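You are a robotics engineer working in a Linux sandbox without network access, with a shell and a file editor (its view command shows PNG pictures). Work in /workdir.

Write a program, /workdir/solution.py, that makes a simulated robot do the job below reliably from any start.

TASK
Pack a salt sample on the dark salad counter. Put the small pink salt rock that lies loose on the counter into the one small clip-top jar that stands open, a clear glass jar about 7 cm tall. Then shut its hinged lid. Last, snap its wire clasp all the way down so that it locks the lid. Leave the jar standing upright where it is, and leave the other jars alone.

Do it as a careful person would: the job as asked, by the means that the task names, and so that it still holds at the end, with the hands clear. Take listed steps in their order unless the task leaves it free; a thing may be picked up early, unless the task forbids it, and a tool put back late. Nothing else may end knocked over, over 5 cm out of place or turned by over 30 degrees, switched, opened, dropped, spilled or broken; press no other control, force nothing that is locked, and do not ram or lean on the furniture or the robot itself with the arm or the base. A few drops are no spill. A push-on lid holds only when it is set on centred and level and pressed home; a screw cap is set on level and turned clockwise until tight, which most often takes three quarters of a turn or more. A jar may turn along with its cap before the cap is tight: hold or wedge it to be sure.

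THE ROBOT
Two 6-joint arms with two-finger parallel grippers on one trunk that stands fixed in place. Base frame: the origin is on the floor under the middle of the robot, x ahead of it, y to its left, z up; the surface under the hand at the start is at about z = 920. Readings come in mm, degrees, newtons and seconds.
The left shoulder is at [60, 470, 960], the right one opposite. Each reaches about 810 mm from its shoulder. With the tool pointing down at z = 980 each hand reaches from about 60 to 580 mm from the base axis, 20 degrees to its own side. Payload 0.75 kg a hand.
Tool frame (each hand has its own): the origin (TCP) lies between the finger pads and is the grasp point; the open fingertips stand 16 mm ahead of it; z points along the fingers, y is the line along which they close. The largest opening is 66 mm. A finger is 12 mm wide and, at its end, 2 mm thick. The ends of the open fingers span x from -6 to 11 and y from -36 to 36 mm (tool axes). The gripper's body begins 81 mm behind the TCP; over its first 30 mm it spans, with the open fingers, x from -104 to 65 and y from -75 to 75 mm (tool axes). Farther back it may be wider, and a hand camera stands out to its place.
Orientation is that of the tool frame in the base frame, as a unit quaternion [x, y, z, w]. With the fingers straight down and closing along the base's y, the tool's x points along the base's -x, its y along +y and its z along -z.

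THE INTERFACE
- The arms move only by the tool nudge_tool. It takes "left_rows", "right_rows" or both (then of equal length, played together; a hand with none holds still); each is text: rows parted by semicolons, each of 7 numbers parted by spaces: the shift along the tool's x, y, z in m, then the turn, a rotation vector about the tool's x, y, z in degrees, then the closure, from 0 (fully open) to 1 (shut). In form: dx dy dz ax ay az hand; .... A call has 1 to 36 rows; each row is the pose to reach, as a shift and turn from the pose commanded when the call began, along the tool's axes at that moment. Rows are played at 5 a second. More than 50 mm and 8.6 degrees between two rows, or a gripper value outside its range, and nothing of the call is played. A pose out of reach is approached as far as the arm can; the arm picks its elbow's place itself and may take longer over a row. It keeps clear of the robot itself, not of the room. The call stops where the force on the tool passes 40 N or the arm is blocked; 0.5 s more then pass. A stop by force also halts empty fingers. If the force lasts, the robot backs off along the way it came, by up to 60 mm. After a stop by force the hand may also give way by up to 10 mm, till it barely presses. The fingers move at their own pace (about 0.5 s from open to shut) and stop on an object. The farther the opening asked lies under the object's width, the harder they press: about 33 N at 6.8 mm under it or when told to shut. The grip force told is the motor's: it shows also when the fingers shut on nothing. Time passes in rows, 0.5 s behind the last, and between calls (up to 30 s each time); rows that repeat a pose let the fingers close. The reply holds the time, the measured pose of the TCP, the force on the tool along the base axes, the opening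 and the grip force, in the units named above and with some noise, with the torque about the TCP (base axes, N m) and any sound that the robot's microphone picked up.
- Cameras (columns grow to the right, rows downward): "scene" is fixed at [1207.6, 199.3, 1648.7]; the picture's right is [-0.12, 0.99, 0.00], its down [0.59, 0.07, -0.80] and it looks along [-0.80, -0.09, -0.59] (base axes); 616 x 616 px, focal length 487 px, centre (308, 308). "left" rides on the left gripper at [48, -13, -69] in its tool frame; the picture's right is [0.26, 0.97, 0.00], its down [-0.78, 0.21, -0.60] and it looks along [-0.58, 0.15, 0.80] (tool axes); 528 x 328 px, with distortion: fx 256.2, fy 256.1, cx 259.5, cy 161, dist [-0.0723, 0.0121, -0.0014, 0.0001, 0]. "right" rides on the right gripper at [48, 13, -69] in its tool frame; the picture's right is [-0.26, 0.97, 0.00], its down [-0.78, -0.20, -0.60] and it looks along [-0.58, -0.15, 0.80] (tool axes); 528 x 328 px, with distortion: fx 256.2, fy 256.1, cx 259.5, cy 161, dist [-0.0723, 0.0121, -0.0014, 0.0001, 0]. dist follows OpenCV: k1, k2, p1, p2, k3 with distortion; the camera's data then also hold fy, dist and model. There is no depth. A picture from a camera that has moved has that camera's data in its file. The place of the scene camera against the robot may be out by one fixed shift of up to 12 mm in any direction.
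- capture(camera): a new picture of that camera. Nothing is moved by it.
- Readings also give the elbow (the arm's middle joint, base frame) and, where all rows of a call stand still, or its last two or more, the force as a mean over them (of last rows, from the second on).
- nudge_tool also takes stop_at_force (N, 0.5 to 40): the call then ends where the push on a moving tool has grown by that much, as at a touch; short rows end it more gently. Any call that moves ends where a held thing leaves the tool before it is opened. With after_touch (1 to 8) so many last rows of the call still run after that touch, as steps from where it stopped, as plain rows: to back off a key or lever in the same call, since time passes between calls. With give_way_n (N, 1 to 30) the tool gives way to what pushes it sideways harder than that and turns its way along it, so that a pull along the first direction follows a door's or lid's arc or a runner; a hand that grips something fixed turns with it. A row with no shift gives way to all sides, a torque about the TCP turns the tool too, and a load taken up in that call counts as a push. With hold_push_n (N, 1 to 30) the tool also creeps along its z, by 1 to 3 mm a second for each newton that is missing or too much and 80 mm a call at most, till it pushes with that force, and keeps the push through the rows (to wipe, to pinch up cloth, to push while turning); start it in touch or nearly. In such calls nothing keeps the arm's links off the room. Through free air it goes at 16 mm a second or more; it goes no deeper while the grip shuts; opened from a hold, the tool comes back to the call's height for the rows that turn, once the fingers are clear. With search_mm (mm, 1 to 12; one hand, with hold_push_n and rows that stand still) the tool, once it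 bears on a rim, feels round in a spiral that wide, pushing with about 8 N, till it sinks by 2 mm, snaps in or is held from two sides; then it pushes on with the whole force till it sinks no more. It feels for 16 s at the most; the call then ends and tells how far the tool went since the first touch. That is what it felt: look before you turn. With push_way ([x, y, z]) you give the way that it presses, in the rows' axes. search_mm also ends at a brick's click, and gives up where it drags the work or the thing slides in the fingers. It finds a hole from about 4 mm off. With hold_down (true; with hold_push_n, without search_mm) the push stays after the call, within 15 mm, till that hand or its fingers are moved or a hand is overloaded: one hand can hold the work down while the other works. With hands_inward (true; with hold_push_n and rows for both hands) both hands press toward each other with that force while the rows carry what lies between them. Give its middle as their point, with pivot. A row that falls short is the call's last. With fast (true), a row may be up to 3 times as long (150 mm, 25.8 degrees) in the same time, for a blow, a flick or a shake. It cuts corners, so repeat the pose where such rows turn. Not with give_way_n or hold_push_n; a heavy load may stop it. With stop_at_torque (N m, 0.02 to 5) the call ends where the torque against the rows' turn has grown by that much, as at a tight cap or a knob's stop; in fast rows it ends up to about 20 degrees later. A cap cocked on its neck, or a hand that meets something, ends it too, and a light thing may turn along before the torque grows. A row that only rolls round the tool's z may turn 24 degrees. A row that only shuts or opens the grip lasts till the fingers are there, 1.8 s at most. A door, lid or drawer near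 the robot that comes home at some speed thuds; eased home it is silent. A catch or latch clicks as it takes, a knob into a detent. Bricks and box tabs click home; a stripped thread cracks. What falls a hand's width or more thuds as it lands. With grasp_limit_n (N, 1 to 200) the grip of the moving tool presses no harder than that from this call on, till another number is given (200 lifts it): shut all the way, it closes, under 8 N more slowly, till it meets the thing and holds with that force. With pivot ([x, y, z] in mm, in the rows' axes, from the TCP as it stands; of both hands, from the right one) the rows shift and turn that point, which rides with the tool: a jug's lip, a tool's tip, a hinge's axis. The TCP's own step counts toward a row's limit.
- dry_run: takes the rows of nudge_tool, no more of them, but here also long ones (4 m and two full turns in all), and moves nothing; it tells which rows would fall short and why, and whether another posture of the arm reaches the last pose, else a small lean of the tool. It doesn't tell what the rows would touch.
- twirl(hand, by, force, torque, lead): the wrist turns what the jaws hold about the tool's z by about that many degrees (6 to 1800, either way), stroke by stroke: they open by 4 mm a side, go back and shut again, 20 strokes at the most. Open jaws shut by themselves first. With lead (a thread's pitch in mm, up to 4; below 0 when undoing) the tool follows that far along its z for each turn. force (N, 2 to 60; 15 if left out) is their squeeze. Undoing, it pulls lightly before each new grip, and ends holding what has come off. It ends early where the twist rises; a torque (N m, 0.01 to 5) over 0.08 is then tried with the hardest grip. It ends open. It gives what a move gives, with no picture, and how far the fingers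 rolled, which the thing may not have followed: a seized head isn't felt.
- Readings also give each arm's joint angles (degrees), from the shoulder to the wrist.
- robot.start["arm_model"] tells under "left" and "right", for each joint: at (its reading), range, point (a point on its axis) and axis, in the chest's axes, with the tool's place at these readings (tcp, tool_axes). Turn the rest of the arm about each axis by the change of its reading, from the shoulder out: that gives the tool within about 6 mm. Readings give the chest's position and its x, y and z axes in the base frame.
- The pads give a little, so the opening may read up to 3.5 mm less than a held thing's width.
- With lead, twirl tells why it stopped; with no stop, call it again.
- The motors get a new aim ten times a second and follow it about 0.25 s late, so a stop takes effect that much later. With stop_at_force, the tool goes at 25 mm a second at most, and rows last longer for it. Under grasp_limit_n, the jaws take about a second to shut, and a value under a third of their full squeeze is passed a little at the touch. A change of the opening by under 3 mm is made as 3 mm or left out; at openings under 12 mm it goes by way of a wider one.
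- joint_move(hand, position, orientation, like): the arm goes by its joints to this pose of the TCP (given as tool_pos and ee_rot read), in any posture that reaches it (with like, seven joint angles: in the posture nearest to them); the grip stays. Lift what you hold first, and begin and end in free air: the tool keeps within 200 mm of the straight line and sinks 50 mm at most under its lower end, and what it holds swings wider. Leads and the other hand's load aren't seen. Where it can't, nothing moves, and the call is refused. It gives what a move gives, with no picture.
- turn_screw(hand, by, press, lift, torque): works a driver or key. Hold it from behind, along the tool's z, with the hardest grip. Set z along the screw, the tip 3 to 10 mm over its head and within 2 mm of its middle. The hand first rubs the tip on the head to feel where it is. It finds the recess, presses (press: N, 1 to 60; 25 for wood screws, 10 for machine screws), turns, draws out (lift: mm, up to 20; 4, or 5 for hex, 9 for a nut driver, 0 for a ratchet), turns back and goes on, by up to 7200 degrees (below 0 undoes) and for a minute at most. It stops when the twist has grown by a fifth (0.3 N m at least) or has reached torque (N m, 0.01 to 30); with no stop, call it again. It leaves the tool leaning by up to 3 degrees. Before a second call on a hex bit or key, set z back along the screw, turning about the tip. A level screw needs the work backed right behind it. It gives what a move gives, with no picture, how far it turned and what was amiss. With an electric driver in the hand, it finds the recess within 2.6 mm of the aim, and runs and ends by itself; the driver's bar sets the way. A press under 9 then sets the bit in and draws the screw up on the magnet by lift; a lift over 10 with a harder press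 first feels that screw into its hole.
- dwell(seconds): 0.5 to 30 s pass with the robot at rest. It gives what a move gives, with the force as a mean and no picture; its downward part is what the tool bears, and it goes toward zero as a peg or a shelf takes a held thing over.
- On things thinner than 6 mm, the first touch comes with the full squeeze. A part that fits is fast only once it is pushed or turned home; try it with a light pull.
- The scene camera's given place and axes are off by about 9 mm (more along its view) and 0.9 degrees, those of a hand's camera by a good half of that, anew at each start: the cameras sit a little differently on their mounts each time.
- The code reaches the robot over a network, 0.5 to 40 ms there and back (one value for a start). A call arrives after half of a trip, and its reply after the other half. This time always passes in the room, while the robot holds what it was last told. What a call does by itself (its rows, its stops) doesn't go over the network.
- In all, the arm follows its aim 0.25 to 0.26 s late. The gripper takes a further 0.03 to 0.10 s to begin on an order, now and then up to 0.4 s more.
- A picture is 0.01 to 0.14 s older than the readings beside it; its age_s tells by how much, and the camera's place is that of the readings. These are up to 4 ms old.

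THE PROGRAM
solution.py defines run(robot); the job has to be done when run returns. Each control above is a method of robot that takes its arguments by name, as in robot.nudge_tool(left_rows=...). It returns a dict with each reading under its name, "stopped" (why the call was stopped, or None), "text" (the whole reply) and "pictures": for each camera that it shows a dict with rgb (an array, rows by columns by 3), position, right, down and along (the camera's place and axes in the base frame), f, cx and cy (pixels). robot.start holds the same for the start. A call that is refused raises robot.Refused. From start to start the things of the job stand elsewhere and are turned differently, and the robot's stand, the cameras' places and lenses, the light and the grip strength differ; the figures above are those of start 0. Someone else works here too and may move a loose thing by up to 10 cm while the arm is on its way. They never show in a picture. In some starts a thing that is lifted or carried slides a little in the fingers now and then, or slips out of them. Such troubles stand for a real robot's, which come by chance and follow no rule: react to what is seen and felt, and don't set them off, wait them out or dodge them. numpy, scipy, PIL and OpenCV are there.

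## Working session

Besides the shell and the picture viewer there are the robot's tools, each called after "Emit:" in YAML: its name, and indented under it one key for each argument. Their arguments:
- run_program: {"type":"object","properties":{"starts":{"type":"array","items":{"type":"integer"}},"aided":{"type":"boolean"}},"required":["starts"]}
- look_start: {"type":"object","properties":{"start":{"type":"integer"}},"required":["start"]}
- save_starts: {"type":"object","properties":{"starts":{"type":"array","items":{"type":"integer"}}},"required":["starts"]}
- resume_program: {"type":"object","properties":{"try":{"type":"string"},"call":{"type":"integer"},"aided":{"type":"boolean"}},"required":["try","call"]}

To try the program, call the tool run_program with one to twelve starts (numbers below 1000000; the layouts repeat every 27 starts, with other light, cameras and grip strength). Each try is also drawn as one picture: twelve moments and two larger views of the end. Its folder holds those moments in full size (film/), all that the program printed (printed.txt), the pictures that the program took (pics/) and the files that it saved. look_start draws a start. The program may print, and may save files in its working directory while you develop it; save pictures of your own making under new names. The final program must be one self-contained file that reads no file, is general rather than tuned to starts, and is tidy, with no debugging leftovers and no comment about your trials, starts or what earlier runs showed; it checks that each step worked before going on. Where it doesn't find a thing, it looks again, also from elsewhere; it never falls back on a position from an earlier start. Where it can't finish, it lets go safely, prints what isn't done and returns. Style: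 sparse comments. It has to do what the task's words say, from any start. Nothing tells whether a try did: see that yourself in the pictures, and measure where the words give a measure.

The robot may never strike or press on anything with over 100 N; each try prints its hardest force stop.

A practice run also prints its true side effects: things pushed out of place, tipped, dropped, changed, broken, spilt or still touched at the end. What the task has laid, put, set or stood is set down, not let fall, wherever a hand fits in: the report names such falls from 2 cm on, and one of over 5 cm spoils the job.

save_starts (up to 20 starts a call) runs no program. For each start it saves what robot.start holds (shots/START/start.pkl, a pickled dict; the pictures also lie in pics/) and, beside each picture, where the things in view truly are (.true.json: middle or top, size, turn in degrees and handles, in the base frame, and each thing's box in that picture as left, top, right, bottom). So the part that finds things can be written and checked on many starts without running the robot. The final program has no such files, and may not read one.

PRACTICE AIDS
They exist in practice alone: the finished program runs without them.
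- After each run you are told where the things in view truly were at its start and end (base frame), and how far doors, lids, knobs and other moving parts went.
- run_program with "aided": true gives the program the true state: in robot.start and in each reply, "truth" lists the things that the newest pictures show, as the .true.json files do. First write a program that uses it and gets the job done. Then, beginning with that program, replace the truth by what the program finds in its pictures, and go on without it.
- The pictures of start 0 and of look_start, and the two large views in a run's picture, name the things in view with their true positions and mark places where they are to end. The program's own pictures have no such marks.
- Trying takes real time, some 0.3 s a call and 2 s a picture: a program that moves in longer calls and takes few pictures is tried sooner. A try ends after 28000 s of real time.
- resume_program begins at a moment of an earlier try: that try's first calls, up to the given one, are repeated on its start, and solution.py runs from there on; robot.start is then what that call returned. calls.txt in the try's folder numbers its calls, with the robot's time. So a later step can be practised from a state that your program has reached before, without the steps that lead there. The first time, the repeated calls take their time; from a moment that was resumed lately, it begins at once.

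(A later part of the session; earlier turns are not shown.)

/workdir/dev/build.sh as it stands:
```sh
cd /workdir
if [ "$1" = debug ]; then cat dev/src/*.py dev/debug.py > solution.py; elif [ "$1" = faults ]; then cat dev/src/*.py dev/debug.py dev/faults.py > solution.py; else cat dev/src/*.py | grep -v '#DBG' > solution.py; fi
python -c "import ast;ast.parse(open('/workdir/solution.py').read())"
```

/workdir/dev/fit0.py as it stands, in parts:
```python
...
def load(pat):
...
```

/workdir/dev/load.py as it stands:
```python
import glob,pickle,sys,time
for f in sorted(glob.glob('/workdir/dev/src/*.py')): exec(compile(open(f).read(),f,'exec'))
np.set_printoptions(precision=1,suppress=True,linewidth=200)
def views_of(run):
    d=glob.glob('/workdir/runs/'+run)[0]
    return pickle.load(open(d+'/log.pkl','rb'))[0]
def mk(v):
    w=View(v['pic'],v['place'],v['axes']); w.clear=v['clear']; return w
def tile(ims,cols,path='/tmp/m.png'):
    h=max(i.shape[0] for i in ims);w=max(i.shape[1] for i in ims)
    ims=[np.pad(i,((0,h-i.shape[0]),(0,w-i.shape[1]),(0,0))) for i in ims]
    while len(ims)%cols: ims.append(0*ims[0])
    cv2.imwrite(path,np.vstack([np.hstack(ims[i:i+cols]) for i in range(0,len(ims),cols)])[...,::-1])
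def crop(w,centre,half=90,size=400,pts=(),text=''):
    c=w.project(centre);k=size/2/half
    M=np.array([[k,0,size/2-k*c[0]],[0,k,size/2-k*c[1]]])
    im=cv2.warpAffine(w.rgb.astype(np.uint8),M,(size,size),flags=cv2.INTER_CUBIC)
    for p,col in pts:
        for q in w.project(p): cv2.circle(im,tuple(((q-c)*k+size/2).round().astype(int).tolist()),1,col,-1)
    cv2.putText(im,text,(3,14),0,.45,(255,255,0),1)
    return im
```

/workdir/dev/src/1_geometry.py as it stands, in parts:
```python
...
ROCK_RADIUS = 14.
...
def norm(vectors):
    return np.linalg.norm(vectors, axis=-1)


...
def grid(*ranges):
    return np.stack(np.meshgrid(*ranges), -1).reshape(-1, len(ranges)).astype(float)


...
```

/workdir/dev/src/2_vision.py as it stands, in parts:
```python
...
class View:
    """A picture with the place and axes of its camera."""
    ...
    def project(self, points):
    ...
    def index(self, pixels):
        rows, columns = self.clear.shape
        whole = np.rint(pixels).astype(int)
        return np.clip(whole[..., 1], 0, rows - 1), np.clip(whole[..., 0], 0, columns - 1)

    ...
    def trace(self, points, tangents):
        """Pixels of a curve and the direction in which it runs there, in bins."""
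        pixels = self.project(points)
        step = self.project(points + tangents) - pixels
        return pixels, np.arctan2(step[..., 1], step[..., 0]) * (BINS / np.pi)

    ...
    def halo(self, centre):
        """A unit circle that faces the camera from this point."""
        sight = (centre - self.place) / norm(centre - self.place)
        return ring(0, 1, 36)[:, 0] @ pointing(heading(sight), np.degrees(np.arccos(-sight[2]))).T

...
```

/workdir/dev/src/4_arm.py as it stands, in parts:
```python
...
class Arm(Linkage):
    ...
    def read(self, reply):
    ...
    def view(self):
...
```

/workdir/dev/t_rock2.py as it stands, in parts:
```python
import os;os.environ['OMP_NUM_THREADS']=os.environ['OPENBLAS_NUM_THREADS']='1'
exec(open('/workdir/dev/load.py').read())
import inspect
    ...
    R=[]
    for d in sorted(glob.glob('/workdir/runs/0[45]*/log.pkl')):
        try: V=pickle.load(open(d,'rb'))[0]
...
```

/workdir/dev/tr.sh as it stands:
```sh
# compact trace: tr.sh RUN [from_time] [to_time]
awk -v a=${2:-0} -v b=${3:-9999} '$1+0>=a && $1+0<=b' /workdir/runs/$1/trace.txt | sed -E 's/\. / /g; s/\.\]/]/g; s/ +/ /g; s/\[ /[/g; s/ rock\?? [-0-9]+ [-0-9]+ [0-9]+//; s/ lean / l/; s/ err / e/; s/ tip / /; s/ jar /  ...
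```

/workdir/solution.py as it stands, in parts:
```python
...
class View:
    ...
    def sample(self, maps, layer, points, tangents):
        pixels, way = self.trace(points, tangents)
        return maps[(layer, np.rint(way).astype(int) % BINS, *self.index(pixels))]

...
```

```bash
cd /workdir && cat dev/src/3_belief.py; cat dev/faults.py
```

```text
class Linkage:
    """The kinematics of one arm, with its six joints counted the same way on either side."""

    def __init__(self, side):
        self.side = side
        self.hand = 1 if side == 'left' else -1
        self.shoulder = np.array([60., 470. * self.hand, 960.])
        self.slots = np.arange(6) + (0 if side == 'left' else 6)

    def chain(self, q):
        """Elbow, wrist and tool axes."""
        waist = rz(q[0])
        elbow = self.shoulder + waist @ ry(q[1] + CRANK)[:, 2] * UPPER_ARM
        forearm = waist @ ry(q[1] + q[2])
        return elbow, elbow + forearm[:, 2] * FOREARM, forearm @ rz(q[3]) @ ry(q[4]) @ rz(q[5])

    def forward(self, q):
        _, wrist, axes = self.chain(q)
        return wrist + axes @ (TIP + HAND * UP), axes

    def inverse(self, tip, axes):
        wrist = tip - axes @ (TIP + HAND * UP) - self.shoulder
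        span = norm(wrist)
        if not 50 < span < UPPER_ARM + FOREARM:
            return None
        bend = np.degrees(np.arccos((span ** 2 - UPPER_ARM ** 2 - FOREARM ** 2) / (2 * UPPER_ARM * FOREARM)))
        upper = np.degrees(np.arccos(wrist[2] / span) - np.arcsin(FOREARM * np.sin(np.radians(bend)) / span))
        rest = (rz(heading(wrist)) @ ry(upper + bend)).T @ axes
        return np.array([heading(wrist), upper - CRANK, bend + CRANK, heading(rest[:2, 2]),
                         np.degrees(np.arccos(np.clip(rest[2, 2], -1, 1))), heading([-rest[2, 0], rest[2, 1]])])


class Belief:
    """A Kalman filter over the arms' joint offsets and the places of the jar and the rock."""

    JAR, ROCK = np.arange(12, 16), np.arange(16, 19)

    def __init__(self, arms):
        self.mean = np.zeros(19)
        self.cov = np.zeros((19, 19))
        for arm in arms:
            q = arm.inverse(arm.shoulder + [380, 0, 25], pointing(0, 15))
            slope = jacobian(lambda v: arm.forward(v)[0], q)[1] / np.array([[5.], [4.], [3.]])
            information = slope.T @ slope + np.diag(np.array([1.5, 1.2, 1.2, 3, 3, 3.5]) ** -2)
            self.cov[np.ix_(arm.slots, arm.slots)] = np.linalg.inv(information)
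        self.assume(self.JAR[2:3], [COUNTER], [10])

    @property
    def foot(self):
        return self.mean[self.JAR[:3]]

    @property
    def yaw(self):
        return self.mean[self.JAR[3]]

    @property
    def rock(self):
        return self.mean[self.ROCK] + self.foot * UP

    def spread_of(self, slots):
        return np.sqrt(self.cov[slots, slots])

    def assume(self, slots, values, spreads):
        self.mean[slots] = values
        self.cov[slots] = self.cov[:, slots] = 0
        self.cov[slots, slots] = np.square(spreads)

    def expect_jar(self, place, yaw, doubt):
        self.assume(self.JAR[[0, 1, 3]], [place[0], place[1], yaw], [doubt] * 3)

    def loosen_jar(self, doubt):
        slots = self.JAR[[0, 1, 3]]
        self.cov[slots, slots] += doubt ** 2

    def expect_rock(self, place, doubt):
        self.assume(self.ROCK, [place[0], place[1], ROCK_RADIUS], [doubt, doubt, 2.5])

    def update(self, misfit, noise, gate):
        """Take in a measurement unless it is more than gate standard deviations off."""
        x = self.mean
        for _ in range(3):
            miss, slope = jacobian(misfit, x)
            miss = miss + slope @ (self.mean - x)
            weight = np.linalg.inv(slope @ self.cov @ slope.T + noise)
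            gain = self.cov @ slope.T @ weight
            x = self.mean - gain @ miss
        self.last = miss, np.sqrt(miss @ weight @ miss)  #DBG
        if miss @ weight @ miss > gate ** 2:
            return False
        self.mean, self.cov = x, self.cov - gain @ slope @ self.cov
        self.cov = (self.cov + self.cov.T) / 2
        return True

    def see_jar(self, arm, fit, gate):
        view = fit.view
        middle = (fit.pose[:3] - view.place) @ view.axes
        upright = view.axes.T @ from_rotvec([*fit.pose[3:5], 0]) @ rz(fit.pose[5])

        def misfit(x):
            place, axes = arm.camera(arm.reading + x[arm.slots])
            jar = x[self.JAR]
            return np.r_[place + axes @ middle - jar[:3] - JAR_MIDDLE, to_rotvec(axes @ upright @ rz(-jar[3]))]

        sight = (fit.pose[:3] - view.place) * .008
        noise = 2 * fit.covariance + np.diag(np.square([.7, .7, .7, .6, .6, .7]))
        noise[:3, :3] += np.outer(sight, sight)
        return self.update(misfit, noise, gate)

    def see_rock(self, arm, view, place, gate):
        ray = (place - view.place) @ view.axes

        def misfit(x):
            camera, axes = arm.camera(arm.reading + x[arm.slots])
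            local = (x[self.ROCK] + x[self.JAR[2]] * UP - camera) @ axes
            return local[:2] - ray[:2] * local[2] / ray[2]

        return self.update(misfit, np.eye(2) * 1.6 ** 2, gate)



# ---- fault injection (dev only)
import os, re
FAULTS = {}
_m = re.search(r'start(\d+)', os.getcwd())
START = int(_m.group(1)) if _m else -1
FAULT = {1:'rock1', 3:'rock2', 4:'drop', 6:'dropnear', 7:'jar1', 10:'jar2', 13:'jar3', 16:'jar4', 18:'dropnear', 24:'drop'}.get(START)
print('cwd', os.getcwd()[-30:], FAULT)
def once(name):
    global FAULT
    if FAULT == name:
        FAULT = None; return True
def shift(job, what, d):
    b = job.belief; b.mean[(b.JAR if what == 'jar' else b.ROCK)[:2]] += d; job.robot.say('FAULT', what, d)
@patch(Cell, 'travel')
def tv(old, job, arm, pose):
    w = who()
    if 'put_in' in w and once('drop'):
        mid = between(arm.pose, pose, 10); old(job, arm, raised(mid[len(mid) // 3], 0)); arm.grip(45); arm.grip(22); job.robot.say('FAULT drop')
    if 'put_in' in w and once('dropnear'):
        d = rz(job.belief.yaw) @ [20, 50, 0]; d = d if (job.belief.foot - arm.shoulder) @ d < 0 else rz(job.belief.yaw) @ [20, -50, 0]
        old(job, arm, (job.belief.foot + d + UP * 100, pose[1])); arm.grip(45); arm.grip(22); job.robot.say('FAULT dropnear')
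    old(job, arm, pose)
@patch(Job, 'plan_grasp')
def pg(old, job, arm, place):
    if who().endswith('pick') and once('rock1'):
        shift(job, 'rock', [-70, 60]); place[:] = job.belief.rock
    return old(job, arm, place)
@patch(Cell, 'sight_rock')
def sr2(old, job, arm, view):
    r = old(job, arm, view)
    if who().endswith('pick') and FAULT == 'rock2':
        f = sys._getframe()
        while f.f_code.co_name != 'pick': f = f.f_back
        if norm(job.belief.rock - f.f_locals['expected']) < 8 and once('rock2'):
            shift(job, 'rock', [-40, 45]); f.f_locals['expected'][:] = job.belief.rock
    return r
@patch(Job, 'put_in')
def pi(old, job, arm):
    if once('jar1'): shift(job, 'jar', [-60, -50])
    return old(job, arm)
@patch(Job, 'plan_lid')
def pl(old, job):
    if old(job)[1] is job.arm and once('jar2'): shift(job, 'jar', [-50, 50])
    return old(job)
@patch(Job, 'choose_clasp_move')
def cm(old, job):
    m, arm, _ = old(job)
    if arm is job.arm and m == job.stroke and once('jar3'): shift(job, 'jar', [-45, 30])
    if arm is job.arm and m == job.squeeze and once('jar4'): shift(job, 'jar', [-12, 8])
    return old(job)
```

```bash
cd /workdir && cat > dev/t_injar2.py <<'EOF'
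import os;os.environ['OMP_NUM_THREADS']=os.environ['OPENBLAS_NUM_THREADS']='1'
exec(open('/workdir/dev/load.py').read())
def contrast(view,foot,w):
    green=np.log((view.rgb+25)/280)@np.float32([0,1,-w])+6
    spots = grid(np.arange(-18, 19, 2), np.arange(-18, 19, 2), [ROCK_RADIUS + 4])
    spots = foot + spots[norm(spots[:, :2]) < 18.5, None]
    circle = view.halo(foot)
    inner = view.index(view.project(spots + np.vstack([3 * circle, 6 * circle, 8 * circle])))
    outer = view.index(view.project(spots + 19 * circle))
    return (np.percentile((green * view.clear)[inner], 20, axis=1) - np.percentile(green[outer], 65, axis=1)).max()
E=[];F=[]
for d in sorted(glob.glob('/workdir/runs/0[45]*/log.pkl')):
    if '/043' in d: continue
    V=pickle.load(open(d,'rb'))[0]
    c=[i for i,v in enumerate(V) if v['kind']=='confirm']
    if not c: continue
    for i,v in enumerate(V):
        if v['kind']=='jar' and v.get('ok') and v['lid']>100 and not v['holding'] and (i>c[-1] or i in(1,2)):
            w=View(v['pic'],*v['cam2']);w.clear=v['clear']
            (F if i>c[-1] else E).append([contrast(w,v['foot2'],k) for k in (0,.35,.65,1)])
E=np.array(E);F=np.array(F);np.set_printoptions(precision=2)
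print(len(E),len(F));print('empty',np.percentile(E,[50,90,98,100],axis=0),sep='\n');print('full',np.percentile(F,[0,2,10,50],axis=0),sep='\n')
EOF
python dev/t_injar2.py
```

```text
165 121
empty
[[0.11 0.09 0.08 0.07]
 [0.18 0.16 0.15 0.13]
 [0.23 0.21 0.22 0.2 ]
 [0.34 0.3  0.25 0.23]]
full
[[0.19 0.18 0.16 0.08]
 [0.25 0.23 0.2  0.14]
 [0.37 0.32 0.29 0.25]
 [0.75 0.64 0.57 0.46]]
```

```bash
cd /workdir && python - <<'EOF'
import glob,re,numpy as np
n=0
for f in sorted(glob.glob('runs/0[3-5]*/trace.txt')):
    if '/043' in f: continue
    n+=1;last=None;out=[]
    for l in open(f):
        if 'set_down' in l: last=None
        if 'SEE rock True' in l:
            p=np.array(re.findall(r'\[([^]]*)\]',l)[2].split(),float)
            if last is not None and np.linalg.norm(p-last)>22: out.append((l.split()[0],(p-last).round().tolist()))
            last=p
    if out: print(f.split('/')[1],out)
print(n)
EOF
cat runs/0[3-5]*/printed.txt | grep -v cwd | cut -c1-70 | sort | uniq -c | sort -rn | head -20
```

```text
107
     28 trying again: neither hand can work the clasp where the jar stands
      3 trying again: the rock is not under the hand
      2 trying again: the rock slipped from the fingers
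      2 trying again: the fingers missed the clasp
      2 Not finished, the salt rock was not found: the salt rock is not in the
      2 Not finished, it did not work in repeated tries: the clasp is not lock
      1 trying again: the jar was not where it had stood
      1 trying again: the fingers missed the rock
      1 trying again: stopped in row 3 (left hand): the held thing left the to
      1 trying again: a pose is out of reach
      1 Not finished, neither hand can work the clasp where the jar stands: th
      1 Not finished, neither hand can take the salt rock where it lies: the s
```

```bash
cd /workdir && cat runs/043_start4/printed.txt; t=$(grep FAULT runs/043_start4/trace.txt | awk '{print $1}'); sh dev/tr.sh 043_start4 $(python -c "print($t-12, $t+25)") | grep -v PLAN | cut -c1-130; echo; cat runs/043_start24/printed.txt;  t=$(grep FAULT runs/043_start24/trace.txt | awk '{print $1}'); sh dev/tr.sh 043_start24 $(python -c "print($t-8, $t+30)") | grep -v PLAN | cut -c1-130
```

```text
cwd /workdir/runs/043_start4 drop
trying again: the rock slipped from the fingers
Not finished, the salt rock was not found: the salt rock is not in the jar, the lid is not shut, the clasp is not locked, the hands are not clear.
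100.3 r settle/glide 5 e[0 -1 0] [0 -181 33] l16 F [-3 -3 3] w 55.9 g 0.1 | 455 -110 958 y-146 t0 lid 125 cl 100.0 
102.1 r settle/glide 6 e[-1 0 -2] [-6 -184 8] l15 F [-7 -12 1] w 55.9 g 0.0 | 455 -110 958 y-146 t0 lid 125 cl 100.0 
103.8 r pick/grip 6 e[0 2 -3] [-8 -185 6] l16 F [4 5 2] w 25.9 g 19.3 | 455 -110 958 y-146 t0 lid 125 cl 100.0 
104.7 r still_holding/grip 2 e[0 1 -3] [-7 -185 6] l16 F [-9 -18 -1] w 25.7 g 32.1 | 455 -110 958 y-146 t0 lid 125 cl 100.0 
106.6 r pick/glide 7 e[0 1 -4] [6 -181 54] l15 F [1 2 -8] w 25.7 g 32.7 | 455 -110 958 y-146 t0 lid 125 cl 100.0 
108.6 r tv/travel 7 e[-1 0 -4] [7 -117 70] l12 F [7 12 -2] w 25.1 g 31.3 | 455 -110 958 y-146 t0 lid 125 cl 100.0 
109.7 r tv/grip 3 e[-1 0 -4] [7 -117 70] l12 F [0 2 -4] w 45.1 g 0.1 | 455 -110 958 y-146 t0 lid 125 cl 100.0 
111.0 r tv/grip 3 e[-1 -1 -3] [7 -117 71] l12 F [-5 -6 -8] w 22.1 g 0.1 | 455 -110 958 y-146 t0 lid 125 cl 100.0 heard: thud 
111.0 FAULT drop
114.2 r tv/travel 13 e[0 -1 0] [6 1 114] l8 F [-17 -14 -7] w 22.1 g 0.0 | 455 -110 958 y-146 t0 lid 125 cl 100.0 
115.1 r still_holding/grip 2 e[-1 -1 3] [7 1 116] l8 F [-17 -15 -11] w 0.0 g 24.7 | 455 -110 958 y-146 t0 lid 125 cl 100.0 
116.0 r still_holding/grip 2 e[-1 -1 3] [7 1 116] l8 F [-17 -16 -11] w 0.0 g 24.9 | 455 -110 958 y-146 t0 lid 125 cl 100.0 
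117.3 r back_off/grip 3 e[0 0 1] [6 1 114] l8 F [9 10 7] w 10.0 g 0.1 | 455 -110 958 y-146 t0 lid 125 cl 100.0 
118.9 r back_off/grip 3 e[0 0 2] [6 1 115] l8 F [-2 -1 0] w 65.9 g 0.1 | 455 -110 958 y-146 t0 lid 125 cl 100.0 
125.2 r tv/travel 25 e[1 -1 -1] [-11 15 147] l30 F [22 12 7] w 65.9 g 0.0 | 455 -110 958 y-146 t0 lid 125 cl 100.0 
125.2 SEE True 0.62 [0 -0.1 0.4 0.5 0.1 0 ] 0.6 [448.8 -108.7 922.9] yaw -146.7 lid 125 cl 98.7 | jar 455 -110 958 y-146 t0 lid 12
131.1 r tv/travel 21 e[1 0 1] [321 174 288] l12 F [9 2 9] w 65.9 g 0.0 | 455 -110 958 y-146 t0 lid 125 cl 100.0 
134.5 l tv/travel 10 e[-1 -1 3] [-312 -620 295] l5 F [-12 -6 -17] w 65.9 g 0.1 | 455 -110 958 y-146 t0 lid 125 cl 100.0 
cat: runs/043_start24/printed.txt: No such file or directory
grep: runs/043_start24/trace.txt: No such file or directory
awk: fatal: cannot open file `/workdir/runs/043_start24/trace.txt' for reading: No such file or directory
```

```bash
cd /workdir && python - <<'EOF'
import glob,re,numpy as np
n=0
for f in sorted(glob.glob('runs/0[3-5]*/trace.txt')):
    ws=[];out=[]
    for l in open(f):
        m=re.search(r' w ([\d.]+) g ([\d.]+)',l)
        if not m: continue
        w,g=map(float,m.groups())
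        if 'still_holding' in l and not ws: ws=[w];n+=1
        elif ws:
            if 'release' in l or 'set_down/grip' in l or g<5:
                if np.ptp(ws)>.45: out.append(ws)
                ws=[]
            else: ws.append(w)
    if out: print(f.split('/')[1],out)
print(n)
EOF
```

```text
030_start47 [[26.0, 26.0, 25.5, 25.5, 25.5, 25.5]]
031_start1003 [[25.8, 25.8, 23.6, 23.6, 23.6, 23.6]]
043_start4 [[25.7, 25.7, 25.1]]
149
```

```bash
cd /workdir && sh dev/build.sh && cp solution.py dev/bak/v057_clean.py && wc -l solution.py && awk 'length>120' solution.py | wc -l; grep -nE "DBG|debug|truth|pickle|open\(|trial|start[0-9]|CHEAT|TODO" solution.py; grep -n "#" solution.py; python -m pyflakes solution.py 2>&1 | head; python -m pycodestyle --max-line-length=120 solution.py 2>&1 | head; python - <<'EOF'
import ast,re,collections
s=open('/workdir/solution.py').read();t=ast.parse(s)
names=collections.Counter(re.findall(r'[A-Za-z_]\w*',s))
for n in ast.walk(t):
    if isinstance(n,(ast.FunctionDef,ast.ClassDef)) and names[n.name]<2: print('unused',n.name)
    if isinstance(n,ast.Name) and isinstance(n.ctx,ast.Store) and names[n.id]<2: print('unused',n.id)
    if isinstance(n,ast.Attribute) and isinstance(n.ctx,ast.Store) and names[n.attr]<2: print('unused',n.attr)
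print(len(re.findall(r'\n\n\n\n',s)))
EOF
python -c "
import random; random.seed(7); print([ (s, s%27) for s in random.sample(range(400000,999999),12)])"
```

```text
1644 solution.py
0
python3.13: No module named pyflakes
python3.13: No module named pycodestyle
0
[(739563, 6), (558176, 5), (814002, 6), (450631, 1), (475954, 25), (961913, 11), (498702, 12), (783452, 20), (460816, 7), (932084, 17), (625127, 23), (439317, 0)]
```

Emit:
run_program:
  starts: [300034,300035,300036,300037,300038,300039,300040,300041,300042,300043,300044,300047]

```text
start 300034: the program ran to its end; ended at 303 s after 156 calls; force stops 0; side effects: none; picture: runs/057_start300034/film.png
truly, at the start (base frame, mm): small pink salt rock middle [532.0, 62.0, 939.0], turned 115.0 degrees; clip-top jar middle [473.0, -132.0, 960.0], turned 170.0 degrees; clip-top jar lid middle [463.0, -192.0, 1025.0], turned to 125.0 degrees (shut 0.0, open 125.0); clip-top jar clasp middle [483.0, -75.0, 962.0], turned to 100.0 degrees (shut 0.0, open 100.0)
truly, at the end (base frame, mm): small pink salt rock middle [469.0, -126.0, 944.0], turned 109.0 degrees; clip-top jar middle [478.0, -122.0, 960.0], turned 157.0 degrees; clip-top jar lid middle [478.0, -122.0, 1003.0], turned to -0.0 degrees (shut 0.0, open 125.0); clip-top jar clasp middle [494.0, -84.0, 991.0], turned to 0.0 degrees (shut 0.0, open 100.0); big cork lid middle [593.0, -606.0, 1133.0], turned 86.0 degrees; clump of cucumber slices middle [576.0, -559.0, 1025.0], turned -160.0 degrees; clump of cucumber slices middle [553.0, -576.0, 987.0], turned -127.0 degrees; clump of cucumber slices middle [543.0, -602.0, 949.0], turned -94.0 degrees; clump of cucumber slices middle [599.0, -556.0, 987.0], turned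 173.0 degrees; clump of cucumber slices middle [571.0, -561.0, 949.0], turned -154.0 degrees; clump of cucumber slices middle [625.0, -568.0, 1025.0], turned 140.0 degrees; big pickle jar middle [593.0, -606.0, 1024.0], turned 86.0 degrees; clump of cucumber slices middle [564.0, -647.0, 949.0], turned -34.0 degrees; clump of cucumber slices middle [642.0, -615.0, 1025.0], turned 80.0 degrees
truly, parts that move: clip-top jar lid turns from 0 (shut) to 125 (open) degrees: 125 at the start, -0 to 125 on the way, -0 at the end; clip-top jar clasp turns from 0 (shut) to 100 (open) degrees: 100 at the start, -0 to 100 on the way, 0 at the end

start 300035: the program ran to its end; ended at 206 s after 109 calls; force stops 0; side effects: none; picture: runs/057_start300035/film.png
truly, at the start (base frame, mm): small pink salt rock middle [484.0, 48.0, 934.0], turned 178.0 degrees; clip-top jar middle [405.0, -100.0, 955.0], turned 84.0 degrees; clip-top jar lid middle [344.0, -94.0, 1020.0], turned to 125.0 degrees (shut 0.0, open 125.0); clip-top jar clasp middle [462.0, -105.0, 957.0], turned to 100.0 degrees (shut 0.0, open 100.0); clump of cucumber slices middle [505.0, -502.0, 1020.0], turned -162.0 degrees; clump of cucumber slices middle [472.0, -539.0, 1020.0], turned -102.0 degrees; clump of cucumber slices middle [482.0, -518.0, 982.0], turned -129.0 degrees; big cork lid middle [521.0, -550.0, 1128.0], turned 84.0 degrees; clump of cucumber slices middle [529.0, -501.0, 982.0], turned 171.0 degrees; clump of cucumber slices middle [501.0, -504.0, 944.0], turned -156.0 degrees; clump of cucumber slices middle [554.0, -513.0, 1020.0], turned 138.0 degrees
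truly, at the end (base frame, mm): small pink salt rock middle [395.0, -93.0, 939.0], turned 136.0 degrees; clip-top jar middle [410.0, -99.0, 955.0], turned 87.0 degrees; clip-top jar lid middle [410.0, -99.0, 998.0], turned to -0.0 degrees (shut 0.0, open 125.0); clip-top jar clasp middle [452.0, -101.0, 986.0], turned to 0.0 degrees (shut 0.0, open 100.0); big cork lid middle [521.0, -550.0, 1128.0], turned 84.0 degrees; clump of cucumber slices middle [472.0, -539.0, 1020.0], turned -102.0 degrees; clump of cucumber slices middle [505.0, -502.0, 1020.0], turned -162.0 degrees; clump of cucumber slices middle [482.0, -518.0, 982.0], turned -129.0 degrees; clump of cucumber slices middle [487.0, -587.0, 1020.0], turned -42.0 degrees; clump of cucumber slices middle [474.0, -568.0, 982.0], turned -69.0 degrees; big pickle jar middle [521.0, -550.0, 1019.0], turned 84.0 degrees; clump of cucumber slices middle [554.0, -513.0, 1020.0], turned 138.0 degrees; clump of cucumber slices middle [529.0, -501.0, 982.0], turned 171.0 degrees; clump of cucumber slices middle [471.0, -545.0, 944.0], turned -96.0 degrees; clump of cucumber slices middle [501.0, -504.0, 944.0], turned -156.0 degrees; clump of cucumber slices middle [536.0, -598.0, 1020.0], turned 18.0 degrees
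truly, parts that move: clip-top jar lid turns from 0 (shut) to 125 (open) degrees: 125 at the start, -0 to 125 on the way, -0 at the end; clip-top jar clasp turns from 0 (shut) to 100 (open) degrees: 100 at the start, -0 to 100 on the way, 0 at the end

start 300036: the program ran to its end; ended at 235 s after 107 calls; force stops 2, the hardest at 40 N; side effects: none; picture: runs/057_start300036/film.png
truly, at the start (base frame, mm): small pink salt rock middle [702.0, 102.0, 932.0], turned 108.0 degrees; clip-top jar middle [574.0, -167.0, 953.0], turned 47.0 degrees; clip-top jar lid middle [529.0, -126.0, 1018.0], turned to 125.0 degrees (shut 0.0, open 125.0); clip-top jar clasp middle [617.0, -206.0, 955.0], turned to 100.0 degrees (shut 0.0, open 100.0); iced tea dispenser lid middle [693.0, 661.0, 1264.0], turned to -0.0 degrees (shut 0.0, open 125.0); iced tea dispenser middle [721.0, 664.0, 1112.0], turned 96.0 degrees
truly, at the end (base frame, mm): small pink salt rock middle [564.0, -156.0, 937.0], turned 94.0 degrees; clip-top jar middle [570.0, -161.0, 953.0], turned 51.0 degrees; clip-top jar lid middle [570.0, -161.0, 996.0], turned to -0.0 degrees (shut 0.0, open 125.0); clip-top jar clasp middle [603.0, -187.0, 984.0], turned to 0.0 degrees (shut 0.0, open 100.0)
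truly, parts that move: clip-top jar lid turns from 0 (shut) to 125 (open) degrees: 125 at the start, -0 to 125 on the way, -0 at the end; clip-top jar clasp turns from 0 (shut) to 100 (open) degrees: 100 at the start, -0 to 100 on the way, 0 at the end; iced tea dispenser lid turns from 0 (shut) to 125 (open) degrees: -0 at the start, -0 to -0 on the way, -0 at the end

start 300037: the program ran to its end; ended at 222 s after 119 calls; force stops 0; side effects: none; picture: runs/057_start300037/film.png
truly, at the start (base frame, mm): small pink salt rock middle [687.0, 394.0, 941.0], turned 179.0 degrees; clip-top jar middle [569.0, 169.0, 962.0], turned -133.0 degrees; clip-top jar lid middle [613.0, 127.0, 1027.0], turned to 125.0 degrees (shut 0.0, open 125.0); clip-top jar clasp middle [527.0, 208.0, 964.0], turned to 100.0 degrees (shut 0.0, open 100.0); clump of cucumber slices middle [557.0, -238.0, 989.0], turned -70.0 degrees; clump of cucumber slices middle [556.0, -210.0, 1027.0], turned -103.0 degrees; clump of cucumber slices middle [596.0, -270.0, 989.0], turned -10.0 degrees; big cork lid middle [604.0, -221.0, 1135.0], turned 83.0 degrees; clump of cucumber slices middle [619.0, -269.0, 1027.0], turned 17.0 degrees; clump of cucumber slices middle [574.0, -261.0, 951.0], turned -37.0 degrees; clump of cucumber slices middle [555.0, -215.0, 951.0], turned -97.0 degrees; clump of cucumber slices middle [566.0, -189.0, 989.0], turned -130.0 degrees; big pickle jar middle [604.0, -221.0, 1026.0], turned 83.0 degrees; clump of cucumber slices middle [624.0, -267.0, 951.0], turned 23.0 degrees; clump of cucumber slices middle [590.0, -173.0, 1027.0], turned -163.0 degrees; clump of cucumber slices middle [643.0, -253.0, 989.0], turned 50.0 degrees
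truly, at the end (base frame, mm): small pink salt rock middle [555.0, 191.0, 946.0], turned 141.0 degrees; clip-top jar middle [562.0, 176.0, 962.0], turned -144.0 degrees; clip-top jar lid middle [562.0, 176.0, 1005.0], turned to -0.0 degrees (shut 0.0, open 125.0); clip-top jar clasp middle [537.0, 210.0, 993.0], turned to 0.0 degrees (shut 0.0, open 100.0); clump of cucumber slices middle [570.0, -258.0, 1027.0], turned -43.0 degrees; big cork lid middle [604.0, -221.0, 1135.0], turned 83.0 degrees; clump of cucumber slices middle [556.0, -210.0, 1027.0], turned -103.0 degrees; clump of cucumber slices middle [557.0, -238.0, 989.0], turned -70.0 degrees; clump of cucumber slices middle [596.0, -270.0, 989.0], turned -10.0 degrees; clump of cucumber slices middle [619.0, -269.0, 1027.0], turned 17.0 degrees; clump of cucumber slices middle [574.0, -261.0, 951.0], turned -37.0 degrees; clump of cucumber slices middle [566.0, -189.0, 989.0], turned -130.0 degrees; clump of cucumber slices middle [555.0, -215.0, 951.0], turned -97.0 degrees
truly, parts that move: clip-top jar lid turns from 0 (shut) to 125 (open) degrees: 125 at the start, -0 to 125 on the way, -0 at the end; clip-top jar clasp turns from 0 (shut) to 100 (open) degrees: 100 at the start, -0 to 100 on the way, 0 at the end

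start 300038: the program ran to its end; ended at 248 s after 120 calls; force stops 0; side effects: none; picture: runs/057_start300038/film.png
truly, at the start (base frame, mm): small pink salt rock middle [532.0, 181.0, 934.0], turned -98.0 degrees; clip-top jar middle [450.0, -72.0, 955.0], turned 45.0 degrees; clip-top jar lid middle [407.0, -29.0, 1020.0], turned to 125.0 degrees (shut 0.0, open 125.0); clip-top jar clasp middle [490.0, -113.0, 957.0], turned to 100.0 degrees (shut 0.0, open 100.0); clump of cucumber slices middle [480.0, -355.0, 1020.0], turned -156.0 degrees; clump of cucumber slices middle [450.0, -396.0, 1020.0], turned -96.0 degrees; big cork lid middle [500.0, -401.0, 1128.0], turned 90.0 degrees; clump of cucumber slices middle [458.0, -374.0, 982.0], turned -123.0 degrees; clump of cucumber slices middle [503.0, -351.0, 982.0], turned 177.0 degrees; clump of cucumber slices middle [529.0, -361.0, 1020.0], turned 144.0 degrees; clump of cucumber slices middle [475.0, -358.0, 944.0], turned -150.0 degrees; clump of cucumber slices middle [455.0, -424.0, 982.0], turned -63.0 degrees; clump of cucumber slices middle [450.0, -401.0, 944.0], turned -90.0 degrees; big pickle jar middle [500.0, -401.0, 1019.0], turned 90.0 degrees; clump of cucumber slices middle [470.0, -441.0, 1020.0], turned -36.0 degrees; clump of cucumber slices middle [525.0, -358.0, 944.0], turned 150.0 degrees
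truly, at the end (base frame, mm): small pink salt rock middle [437.0, -79.0, 939.0], turned 31.0 degrees; clip-top jar middle [449.0, -72.0, 955.0], turned 46.0 degrees; clip-top jar lid middle [449.0, -72.0, 998.0], turned to -0.0 degrees (shut 0.0, open 125.0); clip-top jar clasp middle [479.0, -101.0, 986.0], turned to 0.0 degrees (shut 0.0, open 100.0); big cork lid middle [500.0, -401.0, 1128.0], turned 90.0 degrees; clump of cucumber slices middle [450.0, -396.0, 1020.0], turned -96.0 degrees; clump of cucumber slices middle [470.0, -441.0, 1020.0], turned -36.0 degrees; clump of cucumber slices middle [480.0, -355.0, 1020.0], turned -156.0 degrees; clump of cucumber slices middle [455.0, -424.0, 982.0], turned -63.0 degrees; clump of cucumber slices middle [458.0, -374.0, 982.0], turned -123.0 degrees; clump of cucumber slices middle [520.0, -447.0, 1020.0], turned 24.0 degrees; big pickle jar middle [500.0, -401.0, 1019.0], turned 90.0 degrees; clump of cucumber slices middle [497.0, -451.0, 982.0], turned -3.0 degrees; clump of cucumber slices middle [450.0, -401.0, 944.0], turned -90.0 degrees; clump of cucumber slices middle [529.0, -361.0, 1020.0], turned 144.0 degrees; clump of cucumber slices middle [503.0, -351.0, 982.0], turned 177.0 degrees
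truly, parts that move: clip-top jar lid turns from 0 (shut) to 125 (open) degrees: 125 at the start, -0 to 125 on the way, -0 at the end; clip-top jar clasp turns from 0 (shut) to 100 (open) degrees: 100 at the start, -0 to 100 on the way, 0 at the end

start 300039: the program ran to its end; ended at 256 s after 134 calls; force stops 2, the hardest at 40 N; side effects: cucumber jar was pushed out of place; picture: runs/057_start300039/film.png
truly, at the start (base frame, mm): small pink salt rock middle [521.0, 184.0, 943.0], turned -47.0 degrees; clip-top jar middle [419.0, -33.0, 964.0], turned 14.0 degrees; clip-top jar lid middle [404.0, 26.0, 1029.0], turned to 125.0 degrees (shut 0.0, open 125.0); clip-top jar clasp middle [434.0, -89.0, 966.0], turned to 100.0 degrees (shut 0.0, open 100.0); big cork lid middle [440.0, -377.0, 1137.0], turned 87.0 degrees; clump of cucumber slices middle [409.0, -415.0, 1029.0], turned -39.0 degrees; clump of cucumber slices middle [391.0, -369.0, 1029.0], turned -99.0 degrees; clump of cucumber slices middle [395.0, -397.0, 991.0], turned -66.0 degrees; clump of cucumber slices middle [458.0, -424.0, 1029.0], turned 21.0 degrees; clump of cucumber slices middle [435.0, -426.0, 991.0], turned -6.0 degrees; big pickle jar middle [440.0, -377.0, 1028.0], turned 87.0 degrees; clump of cucumber slices middle [423.0, -330.0, 1029.0], turned -159.0 degrees; clump of cucumber slices middle [400.0, -347.0, 991.0], turned -126.0 degrees; clump of cucumber slices middle [413.0, -419.0, 953.0], turned -33.0 degrees; clump of cucumber slices middle [390.0, -374.0, 953.0], turned -93.0 degrees; clump of cucumber slices middle [490.0, -385.0, 1029.0], turned 81.0 degrees
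truly, at the end (base frame, mm): small pink salt rock middle [418.0, -31.0, 945.0], turned 88.0 degrees; clip-top jar middle [420.0, -37.0, 964.0], turned 14.0 degrees; clip-top jar lid middle [420.0, -37.0, 1007.0], turned to -0.0 degrees (shut 0.0, open 125.0); clip-top jar clasp middle [431.0, -78.0, 995.0], turned to 0.0 degrees (shut 0.0, open 100.0); big cork lid middle [507.0, -321.0, 1137.0], turned 53.0 degrees; clump of cucumber slices middle [462.0, -333.0, 1029.0], turned -73.0 degrees; clump of cucumber slices middle [499.0, -369.0, 1029.0], turned -9.0 degrees; clump of cucumber slices middle [473.0, -284.0, 1029.0], turned -132.0 degrees; clump of cucumber slices middle [477.0, -360.0, 991.0], turned -36.0 degrees; clump of cucumber slices middle [460.0, -309.0, 991.0], turned -99.0 degrees; big pickle jar middle [506.0, -320.0, 1028.0], turned 57.0 degrees; clump of cucumber slices middle [462.0, -344.0, 953.0], turned -63.0 degrees; clump of cucumber slices middle [546.0, -351.0, 1029.0], turned 50.0 degrees; clump of cucumber slices middle [527.0, -366.0, 991.0], turned 24.0 degrees; clump of cucumber slices middle [518.0, -269.0, 1029.0], turned 169.0 degrees; clump of cucumber slices middle [489.0, -272.0, 991.0], turned -158.0 degrees
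truly, parts that move: clip-top jar lid turns from 0 (shut) to 125 (open) degrees: 125 at the start, -0 to 125 on the way, -0 at the end; clip-top jar clasp turns from 0 (shut) to 100 (open) degrees: 100 at the start, -0 to 100 on the way, 0 at the end
trying again: stopped in row 3 (right hand): the force on the tool passed its limit at 40 N (the readings are from after the stop); the commanded pose is now the measured one
trying again: stopped in row 3 (right hand): the force on the tool passed its limit at 40 N (the readings are from after the stop); the commanded pose is now the measured one
trying again: stopped in row 2 (right hand): the arm was blocked (hand on something outside); the commanded pose is now the measured one

start 300040: the program ran to its end; ended at 178 s after 100 calls; force stops 0; side effects: none; picture: runs/057_start300040/film.png
truly, at the start (base frame, mm): small pink salt rock middle [383.0, 254.0, 936.0], turned 5.0 degrees; clip-top jar middle [408.0, 91.0, 958.0], turned -6.0 degrees; clip-top jar lid middle [413.0, 152.0, 1023.0], turned to 125.0 degrees (shut 0.0, open 125.0); clip-top jar clasp middle [402.0, 34.0, 960.0], turned to 100.0 degrees (shut 0.0, open 100.0); big cork lid middle [475.0, -308.0, 1131.0], turned 96.0 degrees; clump of cucumber slices middle [425.0, -308.0, 1023.0], turned -90.0 degrees; clump of cucumber slices middle [433.0, -335.0, 985.0], turned -57.0 degrees; clump of cucumber slices middle [500.0, -351.0, 1023.0], turned 30.0 degrees; clump of cucumber slices middle [430.0, -285.0, 985.0], turned -117.0 degrees; clump of cucumber slices middle [455.0, -354.0, 947.0], turned -24.0 degrees; big pickle jar middle [475.0, -308.0, 1022.0], turned 96.0 degrees; clump of cucumber slices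 middle [450.0, -265.0, 1023.0], turned -150.0 degrees; clump of cucumber slices middle [425.0, -313.0, 947.0], turned -84.0 degrees; clump of cucumber slices middle [525.0, -308.0, 1023.0], turned 90.0 degrees; clump of cucumber slices middle [519.0, -330.0, 985.0], turned 63.0 degrees; clump of cucumber slices middle [504.0, -348.0, 947.0], turned 36.0 degrees
truly, at the end (base frame, mm): small pink salt rock middle [409.0, 89.0, 941.0], turned 42.0 degrees; clip-top jar middle [408.0, 97.0, 958.0], turned -5.0 degrees; clip-top jar lid middle [408.0, 97.0, 1000.0], turned to -0.0 degrees (shut 0.0, open 125.0); clip-top jar clasp middle [404.0, 55.0, 989.0], turned to 0.0 degrees (shut 0.0, open 100.0); big cork lid middle [475.0, -308.0, 1131.0], turned 96.0 degrees; clump of cucumber slices middle [450.0, -351.0, 1023.0], turned -30.0 degrees; clump of cucumber slices middle [425.0, -308.0, 1023.0], turned -90.0 degrees; clump of cucumber slices middle [433.0, -335.0, 985.0], turned -57.0 degrees; clump of cucumber slices middle [500.0, -351.0, 1023.0], turned 30.0 degrees; clump of cucumber slices middle [450.0, -265.0, 1023.0], turned -150.0 degrees; clump of cucumber slices middle [430.0, -285.0, 985.0], turned -117.0 degrees; clump of cucumber slices middle [478.0, -358.0, 985.0], turned 3.0 degrees; big pickle jar middle [475.0, -308.0, 1022.0], turned 96.0 degrees; clump of cucumber slices middle [425.0, -313.0, 947.0], turned -84.0 degrees; clump of cucumber slices middle [455.0, -354.0, 947.0], turned -24.0 degrees; clump of cucumber slices middle [525.0, -308.0, 1023.0], turned 90.0 degrees
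truly, parts that move: clip-top jar lid turns from 0 (shut) to 125 (open) degrees: 125 at the start, -0 to 125 on the way, -0 at the end; clip-top jar clasp turns from 0 (shut) to 100 (open) degrees: 100 at the start, -0 to 100 on the way, 0 at the end

start 300041: the program ran to its end; ended at 157 s after 86 calls; force stops 0; side effects: none; picture: runs/057_start300041/film.png
truly, at the start (base frame, mm): small pink salt rock middle [614.0, 416.0, 938.0], turned -155.0 degrees; clip-top jar middle [424.0, 197.0, 959.0], turned -45.0 degrees; clip-top jar lid middle [467.0, 240.0, 1024.0], turned to 125.0 degrees (shut 0.0, open 125.0); clip-top jar clasp middle [384.0, 156.0, 961.0], turned to 100.0 degrees (shut 0.0, open 100.0); clump of cucumber slices middle [545.0, -332.0, 1024.0], turned -36.0 degrees; clump of cucumber slices middle [525.0, -286.0, 1024.0], turned -96.0 degrees; clump of cucumber slices middle [530.0, -314.0, 986.0], turned -63.0 degrees; big cork lid middle [574.0, -291.0, 1132.0], turned 90.0 degrees; clump of cucumber slices middle [571.0, -341.0, 986.0], turned -3.0 degrees; clump of cucumber slices middle [594.0, -337.0, 1024.0], turned 24.0 degrees; clump of cucumber slices middle [549.0, -334.0, 948.0], turned -30.0 degrees; clump of cucumber slices middle [524.0, -291.0, 948.0], turned -90.0 degrees; clump of cucumber slices middle [533.0, -264.0, 986.0], turned -123.0 degrees; big pickle jar middle [574.0, -291.0, 1023.0], turned 90.0 degrees; clump of cucumber slices middle [554.0, -246.0, 1024.0], turned -156.0 degrees; clump of cucumber slices middle [599.0, -335.0, 948.0], turned 30.0 degrees
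truly, at the end (base frame, mm): small pink salt rock middle [418.0, 198.0, 943.0], turned -180.0 degrees; clip-top jar middle [424.0, 195.0, 959.0], turned -46.0 degrees; clip-top jar lid middle [424.0, 195.0, 1002.0], turned to -0.0 degrees (shut 0.0, open 125.0); clip-top jar clasp middle [394.0, 166.0, 990.0], turned to 0.0 degrees (shut 0.0, open 100.0); big cork lid middle [574.0, -291.0, 1132.0], turned 90.0 degrees; clump of cucumber slices middle [545.0, -332.0, 1024.0], turned -36.0 degrees; clump of cucumber slices middle [525.0, -286.0, 1024.0], turned -96.0 degrees; clump of cucumber slices middle [530.0, -314.0, 986.0], turned -63.0 degrees; clump of cucumber slices middle [533.0, -264.0, 986.0], turned -123.0 degrees; clump of cucumber slices middle [594.0, -337.0, 1024.0], turned 24.0 degrees; clump of cucumber slices middle [571.0, -341.0, 986.0], turned -3.0 degrees; clump of cucumber slices middle [554.0, -246.0, 1024.0], turned -156.0 degrees; clump of cucumber slices middle [524.0, -291.0, 948.0], turned -90.0 degrees; big pickle jar middle [574.0, -291.0, 1023.0], turned 90.0 degrees; clump of cucumber slices middle [549.0, -334.0, 948.0], turned -30.0 degrees; clump of cucumber slices middle [624.0, -297.0, 1024.0], turned 84.0 degrees
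truly, parts that move: clip-top jar lid turns from 0 (shut) to 125 (open) degrees: 125 at the start, -0 to 125 on the way, -0 at the end; clip-top jar clasp turns from 0 (shut) to 100 (open) degrees: 100 at the start, -0 to 100 on the way, 0 at the end

start 300042: the program ran to its end; ended at 149 s after 86 calls; force stops 0; side effects: none; picture: runs/057_start300042/film.png
truly, at the start (base frame, mm): small pink salt rock middle [287.0, 303.0, 928.0], turned -147.0 degrees; clip-top jar middle [367.0, 207.0, 949.0], turned 106.0 degrees; clip-top jar lid middle [309.0, 190.0, 1014.0], turned to 125.0 degrees (shut 0.0, open 125.0); clip-top jar clasp middle [422.0, 223.0, 951.0], turned to 100.0 degrees (shut 0.0, open 100.0); clump of cucumber slices middle [431.0, -340.0, 1014.0], turned -33.0 degrees; big cork lid middle [458.0, -298.0, 1122.0], turned 93.0 degrees; clump of cucumber slices middle [408.0, -295.0, 1014.0], turned -93.0 degrees; clump of cucumber slices middle [415.0, -323.0, 976.0], turned -60.0 degrees; clump of cucumber slices middle [481.0, -342.0, 1014.0], turned 27.0 degrees; clump of cucumber slices middle [458.0, -348.0, 976.0], turned 0.0 degrees; clump of cucumber slices middle [435.0, -343.0, 938.0], turned -27.0 degrees; big pickle jar middle [458.0, -298.0, 1013.0], turned 93.0 degrees; clump of cucumber slices middle [414.0, -273.0, 976.0], turned -120.0 degrees; clump of cucumber slices middle [435.0, -253.0, 1014.0], turned -153.0 degrees; clump of cucumber slices middle [408.0, -301.0, 938.0], turned -87.0 degrees; clump of cucumber slices middle [508.0, -300.0, 1014.0], turned 87.0 degrees
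truly, at the end (base frame, mm): small pink salt rock middle [367.0, 206.0, 933.0], turned -147.0 degrees; clip-top jar middle [369.0, 208.0, 949.0], turned 107.0 degrees; clip-top jar lid middle [369.0, 208.0, 992.0], turned to -0.0 degrees (shut 0.0, open 125.0); clip-top jar clasp middle [409.0, 221.0, 980.0], turned to 0.0 degrees (shut 0.0, open 100.0); big cork lid middle [458.0, -298.0, 1122.0], turned 93.0 degrees; clump of cucumber slices middle [431.0, -340.0, 1014.0], turned -33.0 degrees; clump of cucumber slices middle [408.0, -295.0, 1014.0], turned -93.0 degrees; clump of cucumber slices middle [415.0, -323.0, 976.0], turned -60.0 degrees; clump of cucumber slices middle [481.0, -342.0, 1014.0], turned 27.0 degrees; clump of cucumber slices middle [435.0, -253.0, 1014.0], turned -153.0 degrees; clump of cucumber slices middle [458.0, -348.0, 976.0], turned 0.0 degrees; big pickle jar middle [458.0, -298.0, 1013.0], turned 93.0 degrees; clump of cucumber slices middle [414.0, -273.0, 976.0], turned -120.0 degrees; clump of cucumber slices middle [435.0, -343.0, 938.0], turned -27.0 degrees; clump of cucumber slices middle [408.0, -301.0, 938.0], turned -87.0 degrees; clump of cucumber slices middle [508.0, -300.0, 1014.0], turned 87.0 degrees
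truly, parts that move: clip-top jar lid turns from 0 (shut) to 125 (open) degrees: 125 at the start, -0 to 125 on the way, -0 at the end; clip-top jar clasp turns from 0 (shut) to 100 (open) degrees: 100 at the start, -0 to 100 on the way, 0 at the end

start 300043: the program ran to its end; ended at 176 s after 94 calls; force stops 0; side effects: none; picture: runs/057_start300043/film.png
truly, at the start (base frame, mm): small pink salt rock middle [502.0, 39.0, 929.0], turned -64.0 degrees; clip-top jar middle [411.0, -86.0, 951.0], turned -87.0 degrees; clip-top jar lid middle [472.0, -83.0, 1016.0], turned to 125.0 degrees (shut 0.0, open 125.0); clip-top jar clasp middle [354.0, -89.0, 953.0], turned to 100.0 degrees (shut 0.0, open 100.0); iced tea dispenser middle [750.0, 510.0, 1110.0], turned 90.0 degrees
truly, at the end (base frame, mm): small pink salt rock middle [414.0, -93.0, 932.0], turned -125.0 degrees; clip-top jar middle [409.0, -83.0, 951.0], turned -88.0 degrees; clip-top jar lid middle [409.0, -83.0, 994.0], turned to -0.0 degrees (shut 0.0, open 125.0); clip-top jar clasp middle [367.0, -84.0, 982.0], turned to 0.0 degrees (shut 0.0, open 100.0); big cork lid middle [543.0, -619.0, 1124.0], turned 90.0 degrees; clump of cucumber slices middle [494.0, -613.0, 1016.0], turned -96.0 degrees; clump of cucumber slices middle [523.0, -573.0, 1016.0], turned -156.0 degrees; clump of cucumber slices middle [502.0, -591.0, 978.0], turned -123.0 degrees; clump of cucumber slices middle [514.0, -659.0, 1016.0], turned -36.0 degrees; clump of cucumber slices middle [546.0, -569.0, 978.0], turned 177.0 degrees; clump of cucumber slices middle [499.0, -641.0, 978.0], turned -63.0 degrees; clump of cucumber slices middle [573.0, -579.0, 1016.0], turned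 144.0 degrees; clump of cucumber slices middle [519.0, -575.0, 940.0], turned -150.0 degrees; big pickle jar middle [543.0, -619.0, 1015.0], turned 90.0 degrees; clump of cucumber slices middle [493.0, -618.0, 940.0], turned -90.0 degrees; clump of cucumber slices middle [563.0, -665.0, 1016.0], turned 24.0 degrees
truly, parts that move: clip-top jar lid turns from 0 (shut) to 125 (open) degrees: 125 at the start, -0 to 125 on the way, -0 at the end; clip-top jar clasp turns from 0 (shut) to 100 (open) degrees: 100 at the start, 0 to 100 on the way, 0 at the end

start 300044: the program ran to its end; ended at 257 s after 126 calls; force stops 1, the hardest at 40 N; side effects: none; picture: runs/057_start300044/film.png
truly, at the start (base frame, mm): small pink salt rock middle [623.0, 6.0, 943.0], turned 138.0 degrees; clip-top jar middle [514.0, -17.0, 965.0], turned -147.0 degrees; clip-top jar lid middle [547.0, -68.0, 1030.0], turned to 125.0 degrees (shut 0.0, open 125.0); clip-top jar clasp middle [483.0, 31.0, 967.0], turned to 100.0 degrees (shut 0.0, open 100.0)
truly, at the end (base frame, mm): small pink salt rock middle [517.0, -20.0, 948.0], turned 84.0 degrees; clip-top jar middle [511.0, -14.0, 965.0], turned -150.0 degrees; clip-top jar lid middle [511.0, -14.0, 1008.0], turned to -0.0 degrees (shut 0.0, open 125.0); clip-top jar clasp middle [490.0, 22.0, 996.0], turned to 0.0 degrees (shut 0.0, open 100.0); clump of cucumber slices middle [570.0, -616.0, 1030.0], turned -97.0 degrees; big cork lid middle [620.0, -622.0, 1138.0], turned 89.0 degrees; clump of cucumber slices middle [600.0, -576.0, 1030.0], turned -157.0 degrees; clump of cucumber slices middle [578.0, -594.0, 992.0], turned -124.0 degrees; clump of cucumber slices middle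 [623.0, -572.0, 992.0], turned 176.0 degrees; clump of cucumber slices middle [570.0, -621.0, 954.0], turned -91.0 degrees; clump of cucumber slices middle [595.0, -578.0, 954.0], turned -151.0 degrees
truly, parts that move: clip-top jar lid turns from 0 (shut) to 125 (open) degrees: 125 at the start, -0 to 125 on the way, -0 at the end; clip-top jar clasp turns from 0 (shut) to 100 (open) degrees: 100 at the start, 0 to 100 on the way, 0 at the end

start 300047: the program ran to its end; ended at 192 s after 89 calls; force stops 0; side effects: none; picture: runs/057_start300047/film.png
truly, at the start (base frame, mm): small pink salt rock middle [532.0, 30.0, 928.0], turned -125.0 degrees; clip-top jar middle [482.0, -106.0, 950.0], turned 133.0 degrees; clip-top jar lid middle [438.0, -148.0, 1015.0], turned to 125.0 degrees (shut 0.0, open 125.0); clip-top jar clasp middle [524.0, -66.0, 952.0], turned to 100.0 degrees (shut 0.0, open 100.0)
truly, at the end (base frame, mm): small pink salt rock middle [468.0, -125.0, 933.0], turned -106.0 degrees; clip-top jar middle [477.0, -116.0, 950.0], turned 128.0 degrees; clip-top jar lid middle [477.0, -116.0, 993.0], turned to -0.0 degrees (shut 0.0, open 125.0); clip-top jar clasp middle [510.0, -90.0, 981.0], turned to 0.0 degrees (shut 0.0, open 100.0); clump of cucumber slices middle [641.0, -526.0, 1015.0], turned -92.0 degrees; big cork lid middle [691.0, -528.0, 1123.0], turned 94.0 degrees
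truly, parts that move: clip-top jar lid turns from 0 (shut) to 125 (open) degrees: 125 at the start, -0 to 125 on the way, -0 at the end; clip-top jar clasp turns from 0 (shut) to 100 (open) degrees: 100 at the start, 0 to 100 on the way, 0 at the end
```

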